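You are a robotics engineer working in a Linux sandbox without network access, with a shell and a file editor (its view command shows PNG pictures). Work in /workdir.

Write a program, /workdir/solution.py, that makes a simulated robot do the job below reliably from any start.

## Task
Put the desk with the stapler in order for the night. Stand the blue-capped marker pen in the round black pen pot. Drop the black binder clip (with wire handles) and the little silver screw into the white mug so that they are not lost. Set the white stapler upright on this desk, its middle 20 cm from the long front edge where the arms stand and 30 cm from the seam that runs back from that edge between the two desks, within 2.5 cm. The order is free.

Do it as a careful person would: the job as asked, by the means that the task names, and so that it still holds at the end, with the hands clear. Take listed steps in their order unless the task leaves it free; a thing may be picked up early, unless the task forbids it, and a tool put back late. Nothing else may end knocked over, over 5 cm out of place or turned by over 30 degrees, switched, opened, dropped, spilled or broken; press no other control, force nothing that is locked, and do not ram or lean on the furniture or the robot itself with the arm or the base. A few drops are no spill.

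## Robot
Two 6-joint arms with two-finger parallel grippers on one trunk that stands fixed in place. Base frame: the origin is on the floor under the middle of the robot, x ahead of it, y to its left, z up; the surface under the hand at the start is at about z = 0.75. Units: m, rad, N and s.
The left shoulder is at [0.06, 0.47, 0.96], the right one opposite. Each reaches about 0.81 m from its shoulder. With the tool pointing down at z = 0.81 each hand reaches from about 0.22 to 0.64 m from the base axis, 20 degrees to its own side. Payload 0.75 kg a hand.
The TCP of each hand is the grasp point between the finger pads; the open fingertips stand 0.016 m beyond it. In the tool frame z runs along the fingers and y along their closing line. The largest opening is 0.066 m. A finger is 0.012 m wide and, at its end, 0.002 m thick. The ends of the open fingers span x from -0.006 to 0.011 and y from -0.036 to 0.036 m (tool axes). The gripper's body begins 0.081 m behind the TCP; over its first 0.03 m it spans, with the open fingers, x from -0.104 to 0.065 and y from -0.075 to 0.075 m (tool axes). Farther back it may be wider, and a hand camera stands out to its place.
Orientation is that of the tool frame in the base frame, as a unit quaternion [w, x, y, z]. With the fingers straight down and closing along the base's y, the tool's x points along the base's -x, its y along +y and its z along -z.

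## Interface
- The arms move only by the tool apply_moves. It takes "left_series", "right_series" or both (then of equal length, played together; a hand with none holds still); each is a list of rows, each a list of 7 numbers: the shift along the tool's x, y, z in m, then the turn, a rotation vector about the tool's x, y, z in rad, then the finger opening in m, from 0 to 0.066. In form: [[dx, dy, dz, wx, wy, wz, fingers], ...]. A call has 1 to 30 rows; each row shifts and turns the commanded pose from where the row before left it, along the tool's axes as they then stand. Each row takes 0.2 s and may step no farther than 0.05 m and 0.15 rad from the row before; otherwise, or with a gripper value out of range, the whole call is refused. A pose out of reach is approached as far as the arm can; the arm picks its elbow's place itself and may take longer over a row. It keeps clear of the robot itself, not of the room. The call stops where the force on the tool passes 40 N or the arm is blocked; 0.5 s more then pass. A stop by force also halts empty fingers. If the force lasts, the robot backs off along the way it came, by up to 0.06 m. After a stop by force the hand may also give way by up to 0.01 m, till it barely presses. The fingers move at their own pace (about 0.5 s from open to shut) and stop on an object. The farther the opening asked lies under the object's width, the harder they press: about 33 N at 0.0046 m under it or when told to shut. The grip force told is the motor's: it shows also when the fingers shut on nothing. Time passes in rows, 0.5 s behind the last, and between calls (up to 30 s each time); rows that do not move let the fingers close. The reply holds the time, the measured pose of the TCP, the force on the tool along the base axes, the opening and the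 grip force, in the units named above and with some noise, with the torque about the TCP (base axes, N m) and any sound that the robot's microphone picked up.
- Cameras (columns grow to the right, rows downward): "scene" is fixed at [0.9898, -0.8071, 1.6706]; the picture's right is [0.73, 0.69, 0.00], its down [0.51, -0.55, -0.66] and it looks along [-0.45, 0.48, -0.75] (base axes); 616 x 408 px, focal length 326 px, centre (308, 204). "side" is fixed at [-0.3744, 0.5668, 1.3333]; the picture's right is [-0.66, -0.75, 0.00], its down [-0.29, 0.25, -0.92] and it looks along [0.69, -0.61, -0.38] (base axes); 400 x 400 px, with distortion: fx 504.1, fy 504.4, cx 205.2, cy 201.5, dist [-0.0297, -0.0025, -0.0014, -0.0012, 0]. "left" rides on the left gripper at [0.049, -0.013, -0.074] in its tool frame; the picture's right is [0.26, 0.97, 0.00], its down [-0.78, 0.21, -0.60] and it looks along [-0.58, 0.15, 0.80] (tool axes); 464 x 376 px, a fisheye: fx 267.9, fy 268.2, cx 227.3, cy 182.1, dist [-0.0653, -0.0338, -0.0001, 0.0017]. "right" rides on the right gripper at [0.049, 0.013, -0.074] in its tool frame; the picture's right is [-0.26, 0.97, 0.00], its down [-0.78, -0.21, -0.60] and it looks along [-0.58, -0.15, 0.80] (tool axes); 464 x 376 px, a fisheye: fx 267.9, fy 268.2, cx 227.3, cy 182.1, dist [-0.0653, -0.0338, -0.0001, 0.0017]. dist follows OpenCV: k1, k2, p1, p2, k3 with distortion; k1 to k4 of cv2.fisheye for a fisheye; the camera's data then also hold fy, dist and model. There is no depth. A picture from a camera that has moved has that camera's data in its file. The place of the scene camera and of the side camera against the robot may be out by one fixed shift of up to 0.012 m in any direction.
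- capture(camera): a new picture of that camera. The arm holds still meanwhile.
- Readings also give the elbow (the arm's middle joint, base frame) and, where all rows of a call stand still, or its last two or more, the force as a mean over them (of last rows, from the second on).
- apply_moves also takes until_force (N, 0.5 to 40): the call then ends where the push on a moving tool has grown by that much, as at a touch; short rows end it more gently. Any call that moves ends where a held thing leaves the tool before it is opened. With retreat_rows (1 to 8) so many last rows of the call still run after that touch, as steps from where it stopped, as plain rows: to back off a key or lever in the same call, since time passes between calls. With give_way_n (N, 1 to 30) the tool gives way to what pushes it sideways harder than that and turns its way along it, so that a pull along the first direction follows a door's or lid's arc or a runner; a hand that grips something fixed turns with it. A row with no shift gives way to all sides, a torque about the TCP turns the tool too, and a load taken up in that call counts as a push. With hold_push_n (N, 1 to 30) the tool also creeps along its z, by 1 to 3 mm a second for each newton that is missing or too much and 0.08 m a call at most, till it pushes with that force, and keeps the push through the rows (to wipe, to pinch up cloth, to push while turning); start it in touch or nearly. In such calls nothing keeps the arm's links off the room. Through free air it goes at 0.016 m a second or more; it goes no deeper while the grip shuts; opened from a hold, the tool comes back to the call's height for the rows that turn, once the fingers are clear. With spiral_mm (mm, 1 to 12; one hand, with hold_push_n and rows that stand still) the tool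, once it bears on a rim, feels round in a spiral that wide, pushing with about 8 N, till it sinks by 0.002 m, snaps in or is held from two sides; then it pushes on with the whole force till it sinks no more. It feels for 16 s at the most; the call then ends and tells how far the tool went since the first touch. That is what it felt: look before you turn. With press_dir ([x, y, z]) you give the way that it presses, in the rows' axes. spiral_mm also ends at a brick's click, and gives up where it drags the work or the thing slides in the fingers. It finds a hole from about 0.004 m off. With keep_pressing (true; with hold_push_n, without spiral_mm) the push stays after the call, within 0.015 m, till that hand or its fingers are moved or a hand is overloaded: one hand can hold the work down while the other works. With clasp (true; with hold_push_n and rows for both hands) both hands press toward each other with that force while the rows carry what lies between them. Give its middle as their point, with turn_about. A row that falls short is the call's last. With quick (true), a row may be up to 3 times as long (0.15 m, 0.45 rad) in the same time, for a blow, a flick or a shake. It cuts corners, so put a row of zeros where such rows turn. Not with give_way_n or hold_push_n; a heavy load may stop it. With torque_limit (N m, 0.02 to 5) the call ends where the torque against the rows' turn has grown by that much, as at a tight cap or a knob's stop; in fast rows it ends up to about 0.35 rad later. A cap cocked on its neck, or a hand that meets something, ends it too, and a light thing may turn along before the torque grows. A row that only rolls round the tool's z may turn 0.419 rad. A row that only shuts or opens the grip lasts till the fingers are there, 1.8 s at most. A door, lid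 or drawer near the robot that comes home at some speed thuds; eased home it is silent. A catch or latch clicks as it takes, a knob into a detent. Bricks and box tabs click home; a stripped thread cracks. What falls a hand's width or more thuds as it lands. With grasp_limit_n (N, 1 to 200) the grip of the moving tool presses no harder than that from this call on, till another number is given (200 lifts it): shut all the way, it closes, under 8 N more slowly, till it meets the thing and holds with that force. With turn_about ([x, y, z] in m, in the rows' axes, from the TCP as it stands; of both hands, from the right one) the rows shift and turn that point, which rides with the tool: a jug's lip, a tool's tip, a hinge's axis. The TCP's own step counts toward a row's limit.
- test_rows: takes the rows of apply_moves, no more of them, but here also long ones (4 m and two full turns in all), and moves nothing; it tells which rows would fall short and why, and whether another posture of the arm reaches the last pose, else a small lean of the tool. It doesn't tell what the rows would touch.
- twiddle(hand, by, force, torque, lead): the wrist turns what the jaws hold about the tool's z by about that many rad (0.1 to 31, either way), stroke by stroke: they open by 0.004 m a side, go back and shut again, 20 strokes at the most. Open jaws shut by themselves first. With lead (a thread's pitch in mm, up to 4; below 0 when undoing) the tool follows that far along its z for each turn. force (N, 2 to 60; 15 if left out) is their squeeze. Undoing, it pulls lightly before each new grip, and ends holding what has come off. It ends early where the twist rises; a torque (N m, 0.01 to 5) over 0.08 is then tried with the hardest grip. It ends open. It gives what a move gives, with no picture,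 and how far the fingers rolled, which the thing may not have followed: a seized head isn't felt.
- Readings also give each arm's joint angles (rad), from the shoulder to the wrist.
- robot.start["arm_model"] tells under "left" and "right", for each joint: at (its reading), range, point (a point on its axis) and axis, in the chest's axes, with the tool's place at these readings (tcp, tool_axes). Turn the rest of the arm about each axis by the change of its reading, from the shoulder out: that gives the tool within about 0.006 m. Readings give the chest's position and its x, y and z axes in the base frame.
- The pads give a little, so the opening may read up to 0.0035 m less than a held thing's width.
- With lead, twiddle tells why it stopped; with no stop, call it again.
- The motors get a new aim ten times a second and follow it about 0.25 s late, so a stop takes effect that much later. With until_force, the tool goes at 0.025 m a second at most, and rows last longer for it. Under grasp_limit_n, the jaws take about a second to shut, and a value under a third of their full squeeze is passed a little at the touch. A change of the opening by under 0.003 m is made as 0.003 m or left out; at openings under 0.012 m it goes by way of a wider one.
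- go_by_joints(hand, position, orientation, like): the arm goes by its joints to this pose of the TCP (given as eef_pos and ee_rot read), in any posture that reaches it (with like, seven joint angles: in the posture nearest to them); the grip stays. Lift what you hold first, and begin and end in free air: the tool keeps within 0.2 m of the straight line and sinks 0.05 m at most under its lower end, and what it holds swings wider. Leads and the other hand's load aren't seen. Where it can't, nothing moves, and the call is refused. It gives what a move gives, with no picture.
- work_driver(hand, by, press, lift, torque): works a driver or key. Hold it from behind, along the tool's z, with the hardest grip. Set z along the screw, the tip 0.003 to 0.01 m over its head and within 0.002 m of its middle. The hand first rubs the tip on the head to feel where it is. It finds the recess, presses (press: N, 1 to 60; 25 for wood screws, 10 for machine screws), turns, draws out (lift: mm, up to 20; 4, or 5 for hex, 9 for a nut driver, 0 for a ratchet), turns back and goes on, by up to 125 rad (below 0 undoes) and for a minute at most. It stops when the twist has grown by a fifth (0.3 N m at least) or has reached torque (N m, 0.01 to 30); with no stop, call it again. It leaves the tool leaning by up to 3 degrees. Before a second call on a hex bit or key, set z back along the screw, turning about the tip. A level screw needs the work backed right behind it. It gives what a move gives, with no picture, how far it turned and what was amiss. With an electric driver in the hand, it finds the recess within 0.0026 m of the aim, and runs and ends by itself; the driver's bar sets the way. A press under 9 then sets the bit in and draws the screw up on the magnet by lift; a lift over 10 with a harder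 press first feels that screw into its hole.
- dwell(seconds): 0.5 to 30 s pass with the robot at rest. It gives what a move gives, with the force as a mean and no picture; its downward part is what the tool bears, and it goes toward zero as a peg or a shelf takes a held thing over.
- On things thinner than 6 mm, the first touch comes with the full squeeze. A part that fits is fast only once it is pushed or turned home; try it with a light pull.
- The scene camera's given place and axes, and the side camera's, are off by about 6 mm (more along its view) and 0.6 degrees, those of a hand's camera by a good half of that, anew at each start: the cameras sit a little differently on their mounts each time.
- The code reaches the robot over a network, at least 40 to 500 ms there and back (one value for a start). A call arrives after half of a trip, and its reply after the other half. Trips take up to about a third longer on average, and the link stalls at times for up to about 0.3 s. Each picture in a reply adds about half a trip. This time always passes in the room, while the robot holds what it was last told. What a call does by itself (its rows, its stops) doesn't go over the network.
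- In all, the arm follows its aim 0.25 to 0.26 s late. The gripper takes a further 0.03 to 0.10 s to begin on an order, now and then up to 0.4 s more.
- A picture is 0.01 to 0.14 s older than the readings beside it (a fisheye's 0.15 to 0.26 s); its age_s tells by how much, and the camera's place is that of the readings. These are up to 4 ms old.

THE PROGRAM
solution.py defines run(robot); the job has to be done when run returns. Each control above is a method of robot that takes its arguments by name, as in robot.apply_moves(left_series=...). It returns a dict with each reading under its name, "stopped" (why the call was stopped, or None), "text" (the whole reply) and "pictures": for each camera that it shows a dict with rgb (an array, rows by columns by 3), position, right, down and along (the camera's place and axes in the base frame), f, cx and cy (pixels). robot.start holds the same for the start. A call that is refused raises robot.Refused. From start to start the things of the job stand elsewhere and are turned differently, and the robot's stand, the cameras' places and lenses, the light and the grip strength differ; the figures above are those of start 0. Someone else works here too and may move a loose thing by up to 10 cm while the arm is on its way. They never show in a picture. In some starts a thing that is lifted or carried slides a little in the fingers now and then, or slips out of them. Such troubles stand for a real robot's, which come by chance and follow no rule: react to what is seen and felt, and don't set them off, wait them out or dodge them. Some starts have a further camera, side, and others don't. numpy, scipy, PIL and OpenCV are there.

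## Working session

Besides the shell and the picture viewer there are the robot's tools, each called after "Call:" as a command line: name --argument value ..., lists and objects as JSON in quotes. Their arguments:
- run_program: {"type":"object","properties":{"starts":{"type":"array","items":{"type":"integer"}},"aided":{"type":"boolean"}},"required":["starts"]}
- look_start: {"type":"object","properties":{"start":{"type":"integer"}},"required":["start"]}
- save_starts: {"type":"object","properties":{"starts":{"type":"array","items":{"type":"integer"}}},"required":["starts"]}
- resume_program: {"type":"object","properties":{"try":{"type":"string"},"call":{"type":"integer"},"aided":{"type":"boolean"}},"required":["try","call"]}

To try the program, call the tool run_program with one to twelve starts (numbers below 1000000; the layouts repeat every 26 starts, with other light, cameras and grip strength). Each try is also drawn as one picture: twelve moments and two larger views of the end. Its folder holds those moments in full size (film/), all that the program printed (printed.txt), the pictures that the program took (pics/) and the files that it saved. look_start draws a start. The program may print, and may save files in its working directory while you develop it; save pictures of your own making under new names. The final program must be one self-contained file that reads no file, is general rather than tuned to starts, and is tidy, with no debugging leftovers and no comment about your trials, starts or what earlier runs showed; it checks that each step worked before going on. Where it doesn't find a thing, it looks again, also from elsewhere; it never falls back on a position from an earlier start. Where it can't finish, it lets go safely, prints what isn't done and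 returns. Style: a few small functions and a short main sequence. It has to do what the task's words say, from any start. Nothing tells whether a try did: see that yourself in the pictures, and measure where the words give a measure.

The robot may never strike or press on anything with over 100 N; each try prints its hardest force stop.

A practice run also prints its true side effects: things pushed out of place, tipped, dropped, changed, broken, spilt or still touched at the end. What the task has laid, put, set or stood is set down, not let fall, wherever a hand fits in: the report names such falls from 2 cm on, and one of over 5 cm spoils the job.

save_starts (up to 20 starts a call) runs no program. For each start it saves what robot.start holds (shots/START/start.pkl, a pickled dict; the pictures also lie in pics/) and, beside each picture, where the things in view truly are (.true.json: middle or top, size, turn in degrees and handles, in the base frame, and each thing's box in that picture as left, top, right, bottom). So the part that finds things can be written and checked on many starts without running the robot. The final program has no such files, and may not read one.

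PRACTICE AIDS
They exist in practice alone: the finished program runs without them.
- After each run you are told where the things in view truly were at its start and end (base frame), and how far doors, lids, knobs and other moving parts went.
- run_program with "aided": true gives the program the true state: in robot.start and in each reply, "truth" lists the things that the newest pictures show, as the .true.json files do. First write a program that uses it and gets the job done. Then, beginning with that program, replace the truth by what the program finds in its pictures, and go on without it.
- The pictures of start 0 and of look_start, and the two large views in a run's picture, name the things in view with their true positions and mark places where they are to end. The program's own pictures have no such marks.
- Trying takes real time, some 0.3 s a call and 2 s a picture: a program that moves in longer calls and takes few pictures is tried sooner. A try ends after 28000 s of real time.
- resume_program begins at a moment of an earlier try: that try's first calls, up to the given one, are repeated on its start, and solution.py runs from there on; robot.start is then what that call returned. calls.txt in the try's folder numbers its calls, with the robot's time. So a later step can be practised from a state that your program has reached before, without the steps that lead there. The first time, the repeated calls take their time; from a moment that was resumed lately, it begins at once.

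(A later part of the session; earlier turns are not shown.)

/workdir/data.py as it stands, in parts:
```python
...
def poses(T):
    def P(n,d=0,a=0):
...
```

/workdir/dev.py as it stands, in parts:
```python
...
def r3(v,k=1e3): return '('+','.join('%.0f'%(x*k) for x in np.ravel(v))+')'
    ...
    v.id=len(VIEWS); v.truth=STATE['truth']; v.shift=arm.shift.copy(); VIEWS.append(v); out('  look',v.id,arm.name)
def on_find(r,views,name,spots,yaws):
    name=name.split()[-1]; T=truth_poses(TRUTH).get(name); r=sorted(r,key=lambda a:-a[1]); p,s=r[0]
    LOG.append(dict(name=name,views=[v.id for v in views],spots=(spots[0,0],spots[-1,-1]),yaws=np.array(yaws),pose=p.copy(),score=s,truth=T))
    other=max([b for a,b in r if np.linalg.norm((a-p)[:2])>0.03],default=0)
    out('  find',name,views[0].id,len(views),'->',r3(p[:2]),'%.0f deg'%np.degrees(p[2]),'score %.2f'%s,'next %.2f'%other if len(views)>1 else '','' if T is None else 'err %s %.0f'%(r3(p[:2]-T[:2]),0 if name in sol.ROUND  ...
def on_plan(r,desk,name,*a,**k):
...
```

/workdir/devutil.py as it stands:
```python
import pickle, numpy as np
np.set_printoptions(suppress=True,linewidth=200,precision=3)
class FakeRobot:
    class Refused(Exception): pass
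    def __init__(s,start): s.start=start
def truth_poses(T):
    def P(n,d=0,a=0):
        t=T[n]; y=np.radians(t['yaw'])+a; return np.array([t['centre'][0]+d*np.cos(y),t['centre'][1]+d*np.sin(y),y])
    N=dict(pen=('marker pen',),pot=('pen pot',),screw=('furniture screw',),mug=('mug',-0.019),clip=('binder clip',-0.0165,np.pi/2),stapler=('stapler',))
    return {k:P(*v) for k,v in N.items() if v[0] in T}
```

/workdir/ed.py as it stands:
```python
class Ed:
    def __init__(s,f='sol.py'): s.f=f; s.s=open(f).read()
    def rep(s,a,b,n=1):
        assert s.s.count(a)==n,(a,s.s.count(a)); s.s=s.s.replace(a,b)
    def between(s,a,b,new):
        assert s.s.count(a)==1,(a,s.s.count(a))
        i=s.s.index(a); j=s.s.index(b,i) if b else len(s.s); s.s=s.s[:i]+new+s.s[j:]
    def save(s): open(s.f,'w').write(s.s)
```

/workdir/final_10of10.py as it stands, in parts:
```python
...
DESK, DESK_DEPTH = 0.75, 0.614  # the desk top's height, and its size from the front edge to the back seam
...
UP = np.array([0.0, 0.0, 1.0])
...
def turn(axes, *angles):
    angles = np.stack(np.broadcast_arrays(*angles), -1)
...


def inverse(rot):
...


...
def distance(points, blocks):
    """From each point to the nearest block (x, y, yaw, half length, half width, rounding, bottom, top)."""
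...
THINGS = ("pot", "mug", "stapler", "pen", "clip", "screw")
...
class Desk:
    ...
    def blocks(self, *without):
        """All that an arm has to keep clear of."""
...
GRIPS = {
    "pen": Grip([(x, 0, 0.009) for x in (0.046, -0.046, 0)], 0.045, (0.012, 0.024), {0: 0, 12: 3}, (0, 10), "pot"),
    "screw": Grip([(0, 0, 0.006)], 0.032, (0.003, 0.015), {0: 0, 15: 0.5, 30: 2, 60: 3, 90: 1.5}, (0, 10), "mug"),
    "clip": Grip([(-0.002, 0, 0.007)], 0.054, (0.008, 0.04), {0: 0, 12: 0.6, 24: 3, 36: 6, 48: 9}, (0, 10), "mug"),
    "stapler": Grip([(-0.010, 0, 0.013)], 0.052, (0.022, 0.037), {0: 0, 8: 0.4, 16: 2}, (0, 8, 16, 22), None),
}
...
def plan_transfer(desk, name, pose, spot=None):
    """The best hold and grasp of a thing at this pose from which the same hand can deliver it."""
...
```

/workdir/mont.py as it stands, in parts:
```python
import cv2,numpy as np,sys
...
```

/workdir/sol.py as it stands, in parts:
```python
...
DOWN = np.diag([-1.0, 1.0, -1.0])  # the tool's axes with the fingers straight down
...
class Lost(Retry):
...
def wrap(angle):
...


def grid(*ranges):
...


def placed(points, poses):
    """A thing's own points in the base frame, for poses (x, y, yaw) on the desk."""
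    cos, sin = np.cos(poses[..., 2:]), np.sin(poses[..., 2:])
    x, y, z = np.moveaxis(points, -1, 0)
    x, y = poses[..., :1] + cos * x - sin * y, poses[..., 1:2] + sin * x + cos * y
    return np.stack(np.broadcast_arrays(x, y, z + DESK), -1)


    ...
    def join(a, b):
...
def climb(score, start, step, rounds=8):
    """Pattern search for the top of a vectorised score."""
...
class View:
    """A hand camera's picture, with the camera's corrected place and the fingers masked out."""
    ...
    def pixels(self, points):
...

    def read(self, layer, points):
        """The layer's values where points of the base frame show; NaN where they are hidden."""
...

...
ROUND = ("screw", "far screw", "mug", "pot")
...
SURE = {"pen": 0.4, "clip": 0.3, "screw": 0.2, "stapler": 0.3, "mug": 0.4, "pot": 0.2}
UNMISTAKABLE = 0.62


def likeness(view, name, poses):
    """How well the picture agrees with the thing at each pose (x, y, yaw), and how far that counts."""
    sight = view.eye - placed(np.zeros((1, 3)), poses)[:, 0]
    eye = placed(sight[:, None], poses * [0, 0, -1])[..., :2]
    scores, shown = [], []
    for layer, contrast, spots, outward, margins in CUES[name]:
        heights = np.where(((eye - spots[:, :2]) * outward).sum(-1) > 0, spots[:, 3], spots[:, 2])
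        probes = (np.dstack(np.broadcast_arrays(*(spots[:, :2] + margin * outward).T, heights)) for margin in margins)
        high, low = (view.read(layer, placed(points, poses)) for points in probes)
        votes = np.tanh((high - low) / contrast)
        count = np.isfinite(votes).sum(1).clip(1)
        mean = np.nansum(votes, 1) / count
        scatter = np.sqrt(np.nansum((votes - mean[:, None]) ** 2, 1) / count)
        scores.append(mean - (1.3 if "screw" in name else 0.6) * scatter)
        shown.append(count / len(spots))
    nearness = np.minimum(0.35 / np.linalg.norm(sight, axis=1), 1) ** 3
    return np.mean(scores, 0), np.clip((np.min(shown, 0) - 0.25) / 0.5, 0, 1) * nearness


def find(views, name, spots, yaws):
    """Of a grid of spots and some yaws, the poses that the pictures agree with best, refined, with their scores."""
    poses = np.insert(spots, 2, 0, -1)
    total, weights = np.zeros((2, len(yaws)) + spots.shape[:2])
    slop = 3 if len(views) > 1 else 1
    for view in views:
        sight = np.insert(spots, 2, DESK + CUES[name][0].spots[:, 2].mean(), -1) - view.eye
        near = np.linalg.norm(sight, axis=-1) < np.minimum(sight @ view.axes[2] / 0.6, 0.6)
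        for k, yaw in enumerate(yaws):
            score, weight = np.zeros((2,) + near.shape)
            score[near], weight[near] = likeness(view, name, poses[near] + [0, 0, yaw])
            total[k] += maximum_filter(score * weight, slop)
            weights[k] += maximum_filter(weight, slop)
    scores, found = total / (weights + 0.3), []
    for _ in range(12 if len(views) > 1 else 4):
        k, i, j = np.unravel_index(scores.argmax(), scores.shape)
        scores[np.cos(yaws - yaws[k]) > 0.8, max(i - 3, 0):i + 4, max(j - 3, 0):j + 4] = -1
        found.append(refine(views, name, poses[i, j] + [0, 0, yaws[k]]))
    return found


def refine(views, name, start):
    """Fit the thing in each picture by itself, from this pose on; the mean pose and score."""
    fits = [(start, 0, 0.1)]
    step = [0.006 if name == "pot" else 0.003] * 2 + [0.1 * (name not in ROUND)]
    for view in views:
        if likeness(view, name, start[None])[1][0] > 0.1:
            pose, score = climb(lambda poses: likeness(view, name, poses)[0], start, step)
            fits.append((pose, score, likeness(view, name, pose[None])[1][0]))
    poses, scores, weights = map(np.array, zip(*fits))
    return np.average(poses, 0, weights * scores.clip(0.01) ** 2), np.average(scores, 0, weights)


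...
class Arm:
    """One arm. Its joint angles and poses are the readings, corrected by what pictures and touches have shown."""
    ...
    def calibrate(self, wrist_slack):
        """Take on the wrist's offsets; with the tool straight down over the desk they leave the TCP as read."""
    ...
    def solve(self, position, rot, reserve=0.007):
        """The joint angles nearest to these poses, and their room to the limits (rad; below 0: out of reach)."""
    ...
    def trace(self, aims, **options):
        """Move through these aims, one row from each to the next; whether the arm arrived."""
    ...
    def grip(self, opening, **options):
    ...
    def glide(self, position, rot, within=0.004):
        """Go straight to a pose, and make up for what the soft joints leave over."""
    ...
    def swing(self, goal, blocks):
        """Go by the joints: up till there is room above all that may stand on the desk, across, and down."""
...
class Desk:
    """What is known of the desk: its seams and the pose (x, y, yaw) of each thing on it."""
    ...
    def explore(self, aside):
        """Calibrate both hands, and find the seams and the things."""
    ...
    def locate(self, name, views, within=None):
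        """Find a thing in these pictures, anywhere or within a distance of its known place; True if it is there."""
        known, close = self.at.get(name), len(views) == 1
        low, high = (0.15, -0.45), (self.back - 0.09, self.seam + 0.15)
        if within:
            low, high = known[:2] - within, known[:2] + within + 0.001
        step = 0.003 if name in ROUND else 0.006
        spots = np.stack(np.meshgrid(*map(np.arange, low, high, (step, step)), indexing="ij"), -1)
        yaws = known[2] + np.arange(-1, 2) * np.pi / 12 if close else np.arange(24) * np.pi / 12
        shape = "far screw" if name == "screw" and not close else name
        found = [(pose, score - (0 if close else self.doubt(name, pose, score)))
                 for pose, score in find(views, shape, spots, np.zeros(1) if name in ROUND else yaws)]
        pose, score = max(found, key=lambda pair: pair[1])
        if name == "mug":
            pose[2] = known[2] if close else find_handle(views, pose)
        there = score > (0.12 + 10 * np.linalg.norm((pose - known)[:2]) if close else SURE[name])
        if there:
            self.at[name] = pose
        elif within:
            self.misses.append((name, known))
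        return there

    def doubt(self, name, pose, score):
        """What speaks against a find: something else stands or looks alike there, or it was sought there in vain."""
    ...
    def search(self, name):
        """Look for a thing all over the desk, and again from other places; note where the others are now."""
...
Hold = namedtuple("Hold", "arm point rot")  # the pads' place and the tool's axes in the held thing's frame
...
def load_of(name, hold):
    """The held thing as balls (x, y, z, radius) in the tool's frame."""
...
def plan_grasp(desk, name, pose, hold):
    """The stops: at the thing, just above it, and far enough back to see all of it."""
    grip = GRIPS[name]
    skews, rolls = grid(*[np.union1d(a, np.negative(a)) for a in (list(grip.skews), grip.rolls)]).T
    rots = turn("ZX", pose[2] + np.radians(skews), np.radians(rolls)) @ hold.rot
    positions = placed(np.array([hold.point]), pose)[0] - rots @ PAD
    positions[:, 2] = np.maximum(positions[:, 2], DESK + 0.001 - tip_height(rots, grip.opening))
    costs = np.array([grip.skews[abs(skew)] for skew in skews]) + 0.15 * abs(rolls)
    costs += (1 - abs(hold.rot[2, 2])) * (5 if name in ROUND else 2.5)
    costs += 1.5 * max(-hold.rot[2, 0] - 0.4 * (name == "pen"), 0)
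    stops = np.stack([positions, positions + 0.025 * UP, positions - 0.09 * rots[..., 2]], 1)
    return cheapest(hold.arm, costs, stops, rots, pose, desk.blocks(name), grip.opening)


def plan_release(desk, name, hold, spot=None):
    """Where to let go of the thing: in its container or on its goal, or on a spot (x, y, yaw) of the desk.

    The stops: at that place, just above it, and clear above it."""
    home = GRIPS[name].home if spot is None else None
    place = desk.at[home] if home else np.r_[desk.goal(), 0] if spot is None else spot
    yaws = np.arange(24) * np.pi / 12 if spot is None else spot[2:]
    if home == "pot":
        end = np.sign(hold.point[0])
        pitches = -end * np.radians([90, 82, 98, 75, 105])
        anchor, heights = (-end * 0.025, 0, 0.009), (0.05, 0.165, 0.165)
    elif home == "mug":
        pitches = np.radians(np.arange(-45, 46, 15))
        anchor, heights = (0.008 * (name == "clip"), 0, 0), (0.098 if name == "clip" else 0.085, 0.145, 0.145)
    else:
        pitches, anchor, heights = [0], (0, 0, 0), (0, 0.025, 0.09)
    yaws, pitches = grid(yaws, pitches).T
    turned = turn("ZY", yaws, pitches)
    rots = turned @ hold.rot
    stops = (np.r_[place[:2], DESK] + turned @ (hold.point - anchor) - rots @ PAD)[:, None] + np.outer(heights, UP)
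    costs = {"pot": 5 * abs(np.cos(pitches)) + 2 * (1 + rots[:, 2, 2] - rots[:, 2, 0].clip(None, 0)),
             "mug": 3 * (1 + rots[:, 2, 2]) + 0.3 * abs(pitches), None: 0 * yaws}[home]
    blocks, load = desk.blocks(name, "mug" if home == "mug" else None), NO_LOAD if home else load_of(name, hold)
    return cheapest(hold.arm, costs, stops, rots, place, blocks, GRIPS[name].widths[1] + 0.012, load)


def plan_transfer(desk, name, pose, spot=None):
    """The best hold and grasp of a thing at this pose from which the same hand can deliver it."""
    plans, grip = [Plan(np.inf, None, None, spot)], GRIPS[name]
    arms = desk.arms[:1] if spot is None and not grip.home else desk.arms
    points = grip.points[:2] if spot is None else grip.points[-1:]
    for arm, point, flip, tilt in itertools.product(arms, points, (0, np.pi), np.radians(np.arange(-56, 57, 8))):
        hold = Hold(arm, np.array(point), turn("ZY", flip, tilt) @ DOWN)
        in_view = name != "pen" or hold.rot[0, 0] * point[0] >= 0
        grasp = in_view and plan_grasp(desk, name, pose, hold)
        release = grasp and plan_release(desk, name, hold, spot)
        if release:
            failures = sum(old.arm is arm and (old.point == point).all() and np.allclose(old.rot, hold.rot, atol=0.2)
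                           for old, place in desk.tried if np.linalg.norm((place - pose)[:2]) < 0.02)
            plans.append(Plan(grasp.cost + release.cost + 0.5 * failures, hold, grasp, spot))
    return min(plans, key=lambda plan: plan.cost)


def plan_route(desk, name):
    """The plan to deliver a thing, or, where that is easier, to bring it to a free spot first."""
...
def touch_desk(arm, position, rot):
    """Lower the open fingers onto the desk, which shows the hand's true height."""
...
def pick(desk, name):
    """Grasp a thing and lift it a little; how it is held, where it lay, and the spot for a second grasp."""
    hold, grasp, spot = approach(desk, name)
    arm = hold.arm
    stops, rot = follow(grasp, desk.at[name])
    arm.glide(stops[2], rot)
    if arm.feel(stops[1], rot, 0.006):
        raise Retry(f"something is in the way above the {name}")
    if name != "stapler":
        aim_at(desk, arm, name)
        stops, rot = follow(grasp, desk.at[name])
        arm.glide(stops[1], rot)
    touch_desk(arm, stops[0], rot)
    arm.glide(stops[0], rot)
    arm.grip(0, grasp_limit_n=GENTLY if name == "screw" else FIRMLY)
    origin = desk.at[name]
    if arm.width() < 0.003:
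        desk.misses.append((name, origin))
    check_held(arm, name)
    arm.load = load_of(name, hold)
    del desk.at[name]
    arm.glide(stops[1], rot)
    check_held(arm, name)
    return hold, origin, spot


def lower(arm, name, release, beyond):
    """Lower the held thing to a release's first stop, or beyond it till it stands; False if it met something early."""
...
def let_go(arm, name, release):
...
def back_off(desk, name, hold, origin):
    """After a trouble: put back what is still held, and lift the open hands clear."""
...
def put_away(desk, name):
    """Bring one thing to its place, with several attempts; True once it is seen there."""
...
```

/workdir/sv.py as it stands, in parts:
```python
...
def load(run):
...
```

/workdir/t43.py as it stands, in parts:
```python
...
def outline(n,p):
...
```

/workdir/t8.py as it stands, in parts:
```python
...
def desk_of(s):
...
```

```bash
cd /workdir && grep -n "def truth" -A12 camlib.py | head -24; cat > t71.py <<'E'
from t43 import *
cnt=collections.Counter(); N=0
for seed in range(int(sys.argv[1]),int(sys.argv[2])):
    g=np.random.default_rng(seed); d=desk_of(seed%26); moved=THINGS[(seed//26)%6]
    if len(d.at)<6: continue
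    N+=1
    for _ in range(50):
        a=g.uniform(0,6.28); r=g.uniform(0.04,0.1); p=d.at[moved]+[r*np.cos(a),r*np.sin(a),g.uniform(-.25,.25)]
        o=outline(moved,p)
        if distance(o,d.blocks(moved,'pen')).min()>0.02 and o[:,0].min()>max(0.205,d.back-0.6) and p[0]<d.back-0.12: d.at[moved]=p; break
    todo=list(GRIPS)
    for k in range(2):
        for n in list(todo):
            c=plan_transfer(d,n,d.at[n]).cost
            if c<(7 if n=='pen' else 5) or (k==1 and n=='stapler' and 0):
                todo.remove(n); d.at.pop(n)
            elif n=='stapler': st=d.at.pop(n); d.at[n]=st
    for n in todo:
        c=plan_transfer(d,n,d.at[n]).cost; keep=dict(d.at); alt={}
        for o in ('mug','pot'):
            far=dict(keep); far[o]=np.r_[0.45,0.55 if o=='mug' else -0.35,0]; d.at=far; alt[o]=round(plan_transfer(d,n,d.at[n]).cost,1)
        d.at=keep
        if c>9: print(seed%26,moved,'->',n,round(c,1),*alt.values(),flush=True)
        cnt[n,c>9]+=1
print(N,dict(cnt))
E
(timeout 550 python t71.py 0 156 > /tmp/a.txt &  timeout 550 python t71.py 156 312 > /tmp/b.txt; wait); cat /tmp/a.txt /tmp/b.txt
```

```text
15:def truth(s):
16-    th={}
17-    for f in glob.glob(f'shots/{s}/pics/*.true.json'):
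18-        for t in json.load(open(f))['things']: th[t['name']]=t
19-    return th
20-def start(s): return pickle.load(open(f'shots/{s}/start.pkl','rb'))
21-def ray(p,u):
22-    u=np.asarray(u,float).reshape(-1,1,2); K=np.array([[p['f'],0,p['cx']],[0,p.get('fy',p['f']),p['cy']],[0,0,1]])
23-    if p.get('model')=='fisheye': n=cv2.fisheye.undistortPoints(u,K,np.array(p['dist']))
24-    else: n=cv2.undistortPoints(u,K,np.array(p.get('dist',[0,0,0,0.])))
25-    d=np.c_[n[:,0],np.ones(len(n))]@axes(p); return d/np.linalg.norm(d,axis=1)[:,None]
26-def onplane(p,u,z):
27-    d=ray(p,u); return p['position']+d*((z-p['position'][2])/d[:,2])[:,None]
25 stapler -> stapler inf inf inf
4 clip -> clip 12.4 12.4 9.4
13 clip -> clip inf inf inf
156 {('screw', np.False_): 5, ('stapler', np.False_): 22, ('clip', np.False_): 5, ('stapler', True): 1, ('clip', np.True_): 2}
7 mug -> screw 15.1 0.8 15.1
22 mug -> stapler 16.8 3.4 16.8
2 clip -> clip 9.6 9.6 9.6
156 {('screw', np.False_): 5, ('stapler', np.False_): 19, ('screw', np.True_): 1, ('clip', np.False_): 4, ('stapler', np.True_): 1, ('clip', np.True_): 1}
```

```bash
cd /workdir && cat sv.py | head -30; ls *.py | xargs grep -l "def load" | head
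```

```text
# show views of a run with the found outlines: sv.py run ids...
import sys,pickle,cv2,numpy as np,sol
from devutil import *
from mont import mont
def load(run):
    st,V,LOG=pickle.load(open(f'runs/{run}/views.pkl','rb')); A={h:sol.Arm(FakeRobot(st),h) for h in ('left','right')}; out=[]
    for i,d in enumerate(V):
        a=A[d['hand']]; a.mount,a.load=d['mount'],d['load']; a.calibrate(d['slack'][-3:]); a.shift=d['shift'] if np.any(d.get('shift',0)) else a.shift
        a.reading={a.name+'_joint angles':np.insert(d['joints'],2,0),a.name+'_grip_width':d['opening']}
        v=sol.View(a,d['picture']); v.id=i; v.truth=d['truth']; out.append(v)
    return st,out,LOG
def draw(v,LOG,gain=1.3):
    im=np.clip(v.picture['rgb'][...,::-1]*gain,0,255).astype(np.uint8).copy()
    cv2.drawContours(im,cv2.findContours(v.clear.astype(np.uint8),1,1)[0],-1,(255,128,0))
    for l in LOG:
        if v.id in l['views']:
            for c in sol.CUES[l['name']]:
                for u in v.lens((sol.placed(np.c_[c.spots[:,:2]+c.outward*(c.margins[0] if l['name'] in sol.ROUND else 0),c.spots[:,2]],l['pose'])-v.eye)@v.axes.T): cv2.circle(im,tuple(u.round().astype(int).tolist()),1,(0,0,255),-1)
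    return im
if __name__=='__main__':
    st,V,LOG=load(sys.argv[1]); ids=list(map(int,sys.argv[2:]))
    mont([draw(V[i],LOG) for i in ids],4,'v/a.png',labels=ids)
data.py
final_10of10.py
part2.py
sol.py
sol_v1.py
sol_v10.py
sol_v11.py
sol_v2.py
sol_v3.py
sol_v4.py
```

```bash
cd /workdir && cat > t72.py <<'E'
from sv import *
from sol import *
import glob,re
D=[]
for f in sorted(glob.glob('runs/0[23]*/trace.txt')):
    L=open(f).read().split('\n'); ids=[]; want=False
    for l in L:
        if l.startswith('PLAN stapler'): want=True
        elif want and l.startswith('  look'): ids.append(int(l.split()[1])); want=False
    if not ids: continue
    st,V,LOG=pickle.load(open(f[:-9]+'views.pkl','rb'))
    for i in ids:
        l=[l for l in LOG if l['name']=='stapler' and max(l['views'])<i][-1]
        D.append((f[5:-10],i,{k:v for k,v in st.items()if k!='pictures'}|{'pictures':{h:{a:b for a,b in st['pictures'][h].items() if a!='rgb'} for h in('left','right')}},V[i],l['pose']))
pickle.dump(D,open('close_stapler.pkl','wb'))
E
python t72.py; cat > t73.py <<'E'
from devutil import *
from sol import *
def views():
    for run,i,st,d,known in pickle.load(open('close_stapler.pkl','rb')):
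        a=Arm(FakeRobot(st),d['hand']); a.mount,a.load=d['mount'],d['load']; a.calibrate(d['slack'][-3:]); a.shift=d['shift']
        a.reading={a.name+'_joint angles':np.insert(d['joints'],2,0),a.name+'_grip_width':d['opening']}
        yield run,i,View(a,d['picture']),known
def best(v,known):
    off=np.arange(-0.015,0.015,0.001); poses=known+np.outer(off,[-np.sin(known[2]),np.cos(known[2]),0]); s=gaussian_filter1d(likeness(v,'stapler',poses)[0],1); return s.max(),off[s.argmax()]
if __name__=='__main__':
    R=[]; F=[]
    for run,i,v,k in views():
        s,o=best(v,k); R.append((round(s,2),round(o*1e3),run,i))
        F+=[best(v,k+d*np.r_[-np.sin(k[2]),np.cos(k[2]),0])[0] for d in (-0.08,-0.06,-0.04,0.04,0.06,0.08)]
    R.sort(); print(len(R),[(float(a),b,c,d) for a,b,c,d in R[:8]]); print(np.percentile([r[0] for r in R],[10,25,50,75]),np.percentile(F,[50,75,90,97,100]),np.percentile([r[1] for r in R],[0,10,50,90,100]))
E
python t73.py
```

```text
41 [(0.33, 0, '033_start233', 36), (0.33, 2, '026_start92', 50), (0.34, -4, '026_start65', 35), (0.35, 3, '028_start144', 36), (0.37, -3, '030_start196', 51), (0.38, 0, '030_start157', 36), (0.38, 2, '023_start14', 62), (0.41, 3, '033_start224', 36)]
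[0.37 0.46 0.7  0.91] [-0.051  0.012  0.075  0.206  0.615] [-4. -3.  1.  3.  3.]
```

```bash
cd /workdir && python - <<'E'
import cv2,numpy as np
ims=[]
for f in ['284','334','293','340']:
    im=cv2.imread(f'runs/031_start20/pics/{f}_left.png')[:190,50:330]; cv2.putText(im,f,(5,180),0,0.6,(0,255,255),2); ims.append(im)
cv2.imwrite('v/a.png',np.hstack(ims))
E
```

```text
(no output)
```

View /workdir/v/a.png

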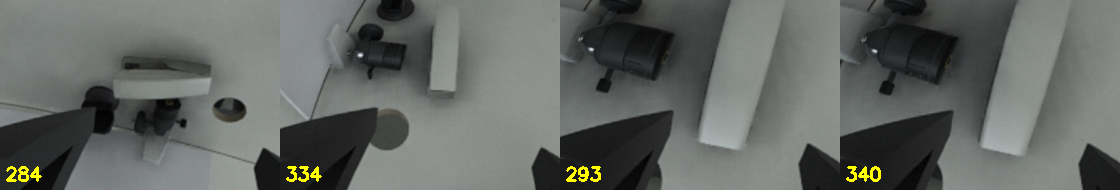

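```bash
cd /workdir && cat > e19.py <<'E'
from ed import Ed
e=Ed()
e.rep('''for poses (x, y, yaw) on the desk."""
    cos, sin = np.cos(poses[..., 2:]), np.sin(poses[..., 2:])
    x, y, z = np.moveaxis(points, -1, 0)
''','''for poses (x, y, yaw) on the desk; a leaning pen also has a pitch."""
    cos, sin = np.cos(poses[..., 2:3]), np.sin(poses[..., 2:3])
    x, y, z = np.moveaxis(points, -1, 0)
    if leaning(poses):
        level, steep = np.cos(poses[..., 3:]), np.sin(poses[..., 3:])
        x, z = level * x + steep * z, level * z - steep * x + 0.067 * abs(steep)
''')
e.rep('''def placed(points, poses):''','''def leaning(poses):
    return poses.shape[-1] > 3


def placed(points, poses):''')
e.rep('poses * [0, 0, -1])[..., :2]','poses[:, :3] * [0, 0, -1])[..., :2]')
e.between('def find(views, name, spots, yaws):','    slop =','''def find(views, name, spots, turns):
    """Of a grid of spots and some turns, the poses that the pictures agree with best, refined, with their scores."""
    total, weights = np.zeros((2, len(turns)) + spots.shape[:2])
''')
e.rep('''        for k, yaw in enumerate(yaws):
            score, weight = np.zeros((2,) + near.shape)
            score[near], weight[near] = likeness(view, name, poses[near] + [0, 0, yaw])
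''','''        for k, angles in enumerate(turns):
            score, weight = np.zeros((2,) + near.shape)
            score[near], weight[near] = likeness(view, name, np.c_[spots[near], np.tile(angles, (near.sum(), 1))])
''')
e.rep('scores[np.cos(yaws - yaws[k]) > 0.8,','scores[np.cos(turns - turns[k]).min(1) > 0.8,')
e.rep('poses[i, j] + [0, 0, yaws[k]]','np.r_[spots[i, j], turns[k]]')
e.rep('+ [0.1 * (name not in ROUND)]','+ [0.1 * (name not in ROUND)] + [0] * leaning(start)')
e.rep('''        shape = "far screw" if name == "screw" and not close else name
        found = [(pose, score - (0 if close else self.doubt(name, pose, score)))
                 for pose, score in find(views, shape, spots, np.zeros(1) if name in ROUND else yaws)]
''','''        turns = np.zeros((1, 1)) if name in ROUND else grid(yaws, *known[3:, None]) if close else grid(yaws)
        found = find(views, "far screw" if name == "screw" and not close else name, spots, turns)
        if name == "pen" and not close and max(score for _, score in found) < UNMISTAKABLE:
            found += [(pose, score - 0.1) for pose, score in find(views, name, spots, grid(yaws, PITCHES))]
        found = [(pose, score - (0 if close else self.doubt(name, pose, score))) for pose, score in found]
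''')
e.rep('''UNMISTAKABLE = 0.62
''','''UNMISTAKABLE = 0.62
PITCHES = np.radians([-62, -50, -38, -26, 26, 38, 50, 62])  # at which a fallen pen may lean on something
''')
e.save()
E
python e19.py; cat > t74.py <<'E'
from sv import *
from sol import *
import time
st,V,LOG=load(sys.argv[1])
L=[l for l in LOG if l['name']=='pen' and len(l['views'])>1]
for l in [L[int(k)] for k in sys.argv[2:]]:
    views=[V[i] for i in l['views']]; T=[t for v in views for t in v.truth or [] if t['name']=='marker pen'][-1]
    spots=np.stack(np.meshgrid(*map(np.arange,*l['spots'],(.006,.006)),indexing='ij'),-1); yaws=np.arange(24)*np.pi/12
    print(l['views'][0],'true',T['centre'],T['yaw'],T['tilt'],'flat %.2f'%l['score'],end=' '); t=time.time()
    r=sorted(find(views,'pen',spots,grid(yaws,PITCHES)),key=lambda a:-a[1])
    print('%.0fs'%(time.time()-t),[(*(p[:2]*1e3).round().astype(int).tolist(),*np.degrees(wrap(p[2:])).round().astype(int).tolist(),round(float(s),2)) for p,s in r[:3]],flush=True)
print(len(L))
E
python t74.py 033_start20 0 1 2 6 8 9
```

```text
0 true [0.276, -0.123, 0.759] 143.0 0 flat 0.81 356s [(215, -61, -44, 26, 0.36), (280, -124, 140, -50, 0.35), (296, -96, 170, 26, 0.33)]
Still running in the background as job /tmp/bash_jobs.1000/9b403808c608 (pid 8209).
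```

```bash
cd /workdir && kill -- -$(cat /tmp/bash_jobs.1000/9b403808c608/pid); sed -i "s/np.arange,\*l\['spots'\],/np.arange,l['pose'][:2]-0.1,l['pose'][:2]+0.1,/; s/'flat %.2f'%l\['score'\]/'flat %.2f'%l['score'],l['pose'][:2]/" t74.py; (timeout 500 python t74.py 033_start20 1 2 4 > /tmp/a.txt & timeout 500 python t74.py 033_start20 6 7 8 9 >/tmp/b.txt; wait); cat /tmp/a.txt /tmp/b.txt
```

```text
18 true [0.224, -0.117, 0.8] -9.0 137 flat 0.40 [ 0.291 -0.127] 35s [(227, -109, -4, 38, 0.67), (227, -104, -10, 38, 0.5), (299, -144, 162, -26, 0.37)]
30 true [0.224, -0.116, 0.8] -9.0 138 flat 0.52 [ 0.292 -0.125] 30s [(218, -108, -8, 38, 0.84), (234, -115, -20, -26, 0.48), (301, -133, 169, -26, 0.36)]
56 true [0.224, -0.115, 0.8] -11.0 138 flat 0.53 [ 0.209 -0.1  ] 27s [(218, -107, -10, 38, 0.84), (235, -112, -25, -26, 0.47), (208, -108, -11, 26, 0.44)]
15
83 true [0.224, -0.112, 0.8] -14.0 139 flat 0.52 [ 0.209 -0.099] 32s [(218, -105, -12, 38, 0.85), (234, -112, -24, -26, 0.45), (208, -105, -13, 26, 0.45)]
95 true [0.224, -0.111, 0.8] -15.0 139 flat 0.60 [ 0.211 -0.09 ] 27s [(214, -104, -14, 38, 0.81), (224, -117, 0, 62, 0.44), (233, -114, -17, -26, 0.35)]
112 true [0.369, -0.181, 0.811] -62.0 120 flat 0.41 [ 0.355 -0.17 ] 24s [(360, -174, -63, -26, 0.48), (356, -167, -64, 26, 0.27), (368, -202, -19, -62, 0.25)]
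126 true [0.369, -0.181, 0.811] -62.0 120 flat 0.40 [ 0.354 -0.171] 33s [(363, -177, -60, -38, 0.51), (353, -180, -48, -26, 0.34), (354, -163, -63, 26, 0.3)]
15
```

```bash
cd /workdir && cat > e20.py <<'E'
from ed import Ed
e=Ed()
e.between('''    cos, sin = np.cos(poses[..., 2:3])''','''    x, y = poses[..., :1] + cos''','''    if leaning(poses):
        x, y, *angles = np.moveaxis(poses, -1, 0)
        rots = turn("ZYX"[:len(angles)], *angles)
        middle = np.stack([x, y, DESK + 0.007 + 0.066 * abs(rots[..., 2, 0])], -1)
        return middle[..., None, :] + (points - 0.009 * UP) @ inverse(rots)
    cos, sin = np.cos(poses[..., 2:]), np.sin(poses[..., 2:])
    x, y, z = np.moveaxis(points, -1, 0)
''')
e.rep('''    eye = placed(sight[:, None], poses[:, :3] * [0, 0, -1])[..., :2]
    scores, shown = [], []
''','''    eye = placed(sight[:, None], poses[:, :3] * [0, 0, -1])[..., :2]
    scores, shown = [], []
    if leaning(poses):  # the round pen is rolled to face the camera, and counts the less the more it points at it
        x, y, z = np.einsum("ni,nij->jn", sight, turn("ZY", *poses.T[2:]))
        poses, eye = np.c_[poses, np.arctan2(-y, z)], np.c_[x, 0 * y][:, None]
        shown.append(1 - x * x / (x * x + y * y + z * z))
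''')
e.save()
E
python e20.py; (timeout 500 python t74.py 033_start20 1 2 0 > /tmp/a.txt & timeout 500 python t74.py 033_start20 8 9 10 >/tmp/b.txt; wait); cat /tmp/a.txt /tmp/b.txt
```

```text
18 true [0.224, -0.117, 0.8] -9.0 137 flat 0.40 [ 0.291 -0.127] 59s [(236, -107, -8, 50, 0.79), (228, -121, 10, 26, 0.49), (302, -142, 165, -26, 0.37)]
30 true [0.224, -0.116, 0.8] -9.0 138 flat 0.52 [ 0.292 -0.125] 59s [(228, -111, -7, 50, 0.83), (213, -109, -10, 26, 0.53), (294, -116, 179, 26, 0.36)]
0 true [0.276, -0.123, 0.759] 143.0 0 flat 0.81 [ 0.273 -0.119] 50s [(280, -128, 142, -38, 0.43), (291, -99, 166, 26, 0.41), (216, -64, -43, 26, 0.32)]
15
112 true [0.369, -0.181, 0.811] -62.0 120 flat 0.41 [ 0.355 -0.17 ] 58s [(359, -172, -63, -38, 0.59), (357, -168, -63, 26, 0.3), (347, -178, -45, -26, 0.29)]
126 true [0.369, -0.181, 0.811] -62.0 120 flat 0.40 [ 0.354 -0.171] 58s [(358, -169, -67, -26, 0.54), (358, -232, 75, 50, 0.27), (355, -172, -62, 26, 0.27)]
138 true [0.369, -0.181, 0.811] -62.0 120 flat 0.37 [ 0.355 -0.161] 54s [(363, -168, -70, -38, 0.56), (354, -164, -59, 26, 0.39), (354, -165, -62, -26, 0.39)]
15
```

```bash
cd /workdir && cat > t75.py <<'E'
from sv import *
from sol import *
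st,V,LOG=load('033_start20'); ims=[]
for v in V[112:138]:
    out=[]
    for p in (-62,-50,-38):
        s=np.array([0.365,-0.177,*np.radians([-62,p])]); w=likeness(v,'pen',s[None])[1][0]
        q,sc=climb(lambda P:likeness(v,'pen',P)[0],s,[.003,.003,.1,0]); out.append('%d: w%.2f s%.2f %s'%(p,w,sc,((q-s)[:3]*[1e3,1e3,57]).round()))
    if w>0.1:
        print(v.id,' | '.join(out)); u=v.pixels(np.array([[0.365,-0.177,0.81]]))[0]
        ims.append(cv2.warpAffine(np.clip(v.picture['rgb'][...,::-1]*1.4,0,255).astype(np.uint8),np.array([[1.5,0,100-1.5*u[0]],[0,1.5,100-1.5*u[1]]]),(200,200)))
cv2.imwrite('v/a.png',np.hstack(ims[:8]))
E
python t75.py
```

```text
115 -62: w0.14 s0.73 [-9.  9.  3.] | -50: w0.16 s0.84 [-9.  5. -7.] | -38: w0.19 s0.67 [ -9.  -5. -16.]
118 -62: w0.01 s0.41 [-1. -8. -2.] | -50: w0.12 s0.70 [-1.  1.  9.] | -38: w0.30 s0.59 [-1.  9. 18.]
119 -62: w0.00 s0.67 [-1. -5.  4.] | -50: w0.30 s0.62 [-2. -0. -1.] | -38: w0.71 s0.60 [-5.  4. -0.]
123 -62: w0.11 s0.75 [-1. -0.  1.] | -50: w0.50 s0.59 [-3.  3. -3.] | -38: w0.89 s0.62 [-6.  5. -4.]
124 -62: w1.00 s0.68 [-8.  5.  0.] | -50: w1.00 s0.89 [-2. -9. -2.] | -38: w1.00 s0.05 [-3. -9.  2.]
125 -62: w0.00 s0.35 [ 2. -5. -1.] | -50: w0.00 s0.43 [-3.  2.  2.] | -38: w0.21 s0.31 [-4.  8. -6.]
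129 -62: w0.14 s0.83 [-5.  9. 11.] | -50: w0.16 s0.85 [-8. -0. -2.] | -38: w0.19 s0.76 [ -9.  -9. -14.]
132 -62: w0.01 s0.40 [ 1. -8. -3.] | -50: w0.12 s0.69 [-1.  1. 11.] | -38: w0.30 s-0.14 [ 2. -4.  9.]
133 -62: w0.00 s0.70 [-1. -3. -2.] | -50: w0.30 s0.60 [-4.  0.  2.] | -38: w0.71 s0.61 [-8.  4.  5.]
137 -62: w0.11 s0.72 [ 0.  0. -1.] | -50: w0.50 s0.62 [-3.  4. -3.] | -38: w0.89 s0.61 [-4.  7. -7.]
```

```bash
cd /workdir && cat > e21.py <<'E'
from ed import Ed
e=Ed()
e.rep('''  # the round pen is rolled to face the camera, and counts the less the more it points at it''','''  # the pen is round, so its outline is rolled to face the camera''')
e.rep('''        shown.append(1 - x * x / (x * x + y * y + z * z))
''','')
e.rep('''        scores[np.cos(turns - turns[k]).min(1) > 0.8, max(i - 3, 0):i + 4, max(j - 3, 0):j + 4] = -1
''','''        same = (np.cos(turns[:, 0] - turns[k, 0]) > 0.8) & (turns[:, 1:] == turns[k, 1:]).all(1)
        scores[same, max(i - 3, 0):i + 4, max(j - 3, 0):j + 4] = -1
''')
e.between('def find(views, name, spots, turns):','    total, weights =','''def find(views, name, low, high, turns):
    """The poses between two corners, at about these turns, that the pictures agree with best, with their scores."""
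    step = 0.003 if name in ROUND else 0.006
    spots = np.stack(np.meshgrid(*map(np.arange, low, high, (step, step)), indexing="ij"), -1)
''')
e.between('''        step = 0.003 if name in ROUND else 0.006
        spots''','''        found = [(pose, score - (0 if close''','''        yaws = known[2] + np.arange(-1, 2) * np.pi / 12 if close else np.arange(24) * np.pi / 12
        turns = np.zeros((1, 1)) if name in ROUND else grid(yaws, *known[3:, None]) if close else grid(yaws)
        found = find(views, "far screw" if name == "screw" and not close else name, low, high, turns)
        best, score = max(found, key=lambda pair: pair[1])
        if name == "pen" and not close and score < UNMISTAKABLE:
            slanted = find(views, name, best[:2] - 0.1, best[:2] + 0.1, grid(yaws, PITCHES))
            found += [(pose, score - 0.1) for pose, score in slanted]
''')
e.rep('''    rots = turn("ZX", pose[2] + np.radians(skews), np.radians(rolls)) @ hold.rot
''','''    rots = turn("ZYX", pose[2] + np.radians(skews), pose[3:].sum(), np.radians(rolls)) @ hold.rot
''')
e.rep('''        hold = Hold(arm, np.array(point), turn("ZY", flip, tilt) @ DOWN)
        in_view = name != "pen" or hold.rot[0, 0] * point[0] >= 0
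''','''        hold = Hold(arm, point - 0.006 * UP * leaning(pose), turn("ZY", flip, tilt) @ DOWN)
        in_view = name != "pen" or hold.rot[0, 0] * point[0] >= 0
''')
e.rep('''    touch_desk(arm, stops[0], rot)
    arm.glide(stops[0], rot)
    arm.grip(0,''','''    if not leaning(grasp.planned):
        touch_desk(arm, stops[0], rot)
    arm.glide(stops[0], rot)
    arm.grip(0,''')
e.rep('if spot is None else spot[2:]','if spot is None else spot[2:3]')
e.rep('+ 0.5 * failures','+ failures')
e.save()
e=Ed('dev.py')
e.rep('def on_find(r,views,name,spots,yaws):','def on_find(r,views,name,low,high,yaws):')
e.rep('spots=(spots[0,0],spots[-1,-1])','spots=(low,high)')
e.rep("'%.0f deg'%np.degrees(p[2])","r3(p[2:],57.3)")
e.save()
E
python e21.py; cat > t74.py <<'E'
from sv import *
from sol import *
import time
st,V,LOG=load(sys.argv[1]); d=Desk(FakeRobot(st)); d.back,d.seam=0.714,0.4
L=[l for l in LOG if l['name']=='pen' and len(l['views'])>1]
for l in [L[int(k)] for k in sys.argv[2:]]:
    views=[V[i] for i in l['views']]; T={t['name']:t for v in views for t in v.truth or []}; d.at=truth_poses(T); T=T['marker pen']
    print(l['views'][0],'true',T['centre'],T['yaw'],T['tilt'],'flat %.2f'%l['score'],end=' '); t=time.time()
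    r=sorted(find(views,'pen',l['pose'][:2]-0.1,l['pose'][:2]+0.1,grid(np.arange(24)*np.pi/12,PITCHES)),key=lambda a:-a[1])
    print('%.0fs'%(time.time()-t),[(*(p[:2]*1e3).round().astype(int).tolist(),*np.degrees(wrap(p[2:])).round().astype(int).tolist(),round(float(s),2)) for p,s in r[:3]],flush=True)
    d.at['pen']=r[0][0]
    try:
        c,h,g,spot=plan_route(d,'pen'); print('   ',h.arm.name,'%.1f %.1f'%(c,g.cost),h.point,'tilt %.0f'%np.degrees(np.arcsin(h.rot[2,0])),g.stops[0],'z',g.rot[:,2],spot,'load z %.3f'%load_of('pen',h)[:,2].min())
    except Retry as e: print(e)
E
(timeout 550 python t74.py 033_start20 1 2 > /tmp/a.txt 2>&1 & timeout 550 python t74.py 033_start20 8 9 10 >/tmp/b.txt 2>&1; wait); cat /tmp/a.txt /tmp/b.txt
```

```text
18 true [0.224, -0.117, 0.8] -9.0 137 flat 0.40 59s [(236, -107, -8, 50, 0.79), (229, -107, -7, 38, 0.77), (226, -117, 7, 26, 0.57)]
    right 3.5 1.7 [-0.046  0.     0.003] tilt -24 [ 0.21  -0.103  0.844] z [-0.434  0.063 -0.899] None load z -0.003
30 true [0.224, -0.116, 0.8] -9.0 138 flat 0.52 59s [(228, -111, -7, 50, 0.83), (222, -108, -8, 38, 0.83), (216, -108, -9, 26, 0.66)]
    right 3.9 0.4 [0.046 0.    0.003] tilt 0 [ 0.256 -0.114  0.777] z [-0.76   0.092 -0.643] None load z 0.001
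112 true [0.369, -0.181, 0.811] -62.0 120 flat 0.41 58s [(362, -175, -62, -50, 0.53), (365, -180, -63, -62, 0.5), (360, -172, -63, -38, 0.48)]
    right 3.9 0.4 [-0.046  0.     0.003] tilt 0 [ 0.349 -0.15   0.777] z [ 0.355 -0.679 -0.643] None load z 0.001
126 true [0.369, -0.181, 0.811] -62.0 120 flat 0.40 59s [(362, -175, -61, -50, 0.53), (364, -178, -62, -62, 0.51), (360, -172, -60, -38, 0.47)]
    right 3.8 0.4 [-0.046  0.     0.003] tilt 0 [ 0.348 -0.151  0.777] z [ 0.373 -0.669 -0.643] None load z 0.001
138 true [0.369, -0.181, 0.811] -62.0 120 flat 0.37 58s [(364, -174, -62, -50, 0.46), (360, -168, -62, -38, 0.39), (365, -179, -61, -62, 0.38)]
    right 3.9 0.5 [-0.046  0.     0.003] tilt 0 [ 0.351 -0.149  0.777] z [ 0.355 -0.679 -0.643] None load z 0.001
```

```bash
cd /workdir && python - <<'E'
from ed import Ed
e=Ed()
e.rep('''            slanted = find(views, name, best[:2] - 0.1, best[:2] + 0.1, grid(yaws, PITCHES))
            found += [(pose, score - 0.1) for pose, score in slanted]
''','''            found += find(views, name, best[:2] - 0.1, best[:2] + 0.1, grid(yaws, PITCHES))
''')
e.save()
E
cat > lean.py <<'E'
"""Practice experiment: lean the pen on something, then let the program recover it."""
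import numpy as np, sol, dev
from sol import *
def prop(desk,on,rng):
    for _ in range(4):
        try:
            if 'pen' not in desk.at: desk.search('pen')
            hold,origin,_=sol.pick(desk,'pen'); arm=hold.arm; end=np.sign(hold.point[0]); best=None
            height={'plate':0.1,'pot':0.098,'mug':0.095}[on]; p=np.radians(rng.uniform(36,58))
            for a in (rng.uniform(-.4,.4,40)+np.pi if on=='plate' else rng.uniform(0,6.3,40)):
                d=np.array([np.cos(a),np.sin(a)])
                wall=np.array([0.19,rng.uniform(-.2,.2)]) if on=='plate' else desk.at[on][:2]-0.04*d
                top=min(0.134*np.cos(p),height/np.tan(p))
                pose=np.r_[wall-d*(top-0.067*np.cos(p)+0.014),a+(end<0)*np.pi,-end*p]
                m=sol.plan_grasp(desk,'pen',pose,hold)
                if m and (best is None or m.cost<best.cost): best=m
            dev.out('PROP',on,best.planned,best.cost)
            arm.swing(arm.solve(best.stops[1],best.rot)[0],desk.blocks()); sol.lower(arm,'pen',best,0.01); sol.let_go(arm,'pen',best); return
        except Retry as e: dev.out('prop failed',e); sol.back_off(desk,'pen',None,None)
def job(robot):
    desk=Desk(robot); desk.explore(0); rng=np.random.default_rng(); on=rng.choice(['plate','pot','pot'])
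    prop(desk,on,rng); print(on,sol.put_away(desk,'pen'))
def run(robot):
    sol.run=job; dev.run(robot)
E
printf "import sys\nsys.path.insert(0, '/workdir')\nfrom lean import run\n" > solution.py
```

```text
(no output)
```

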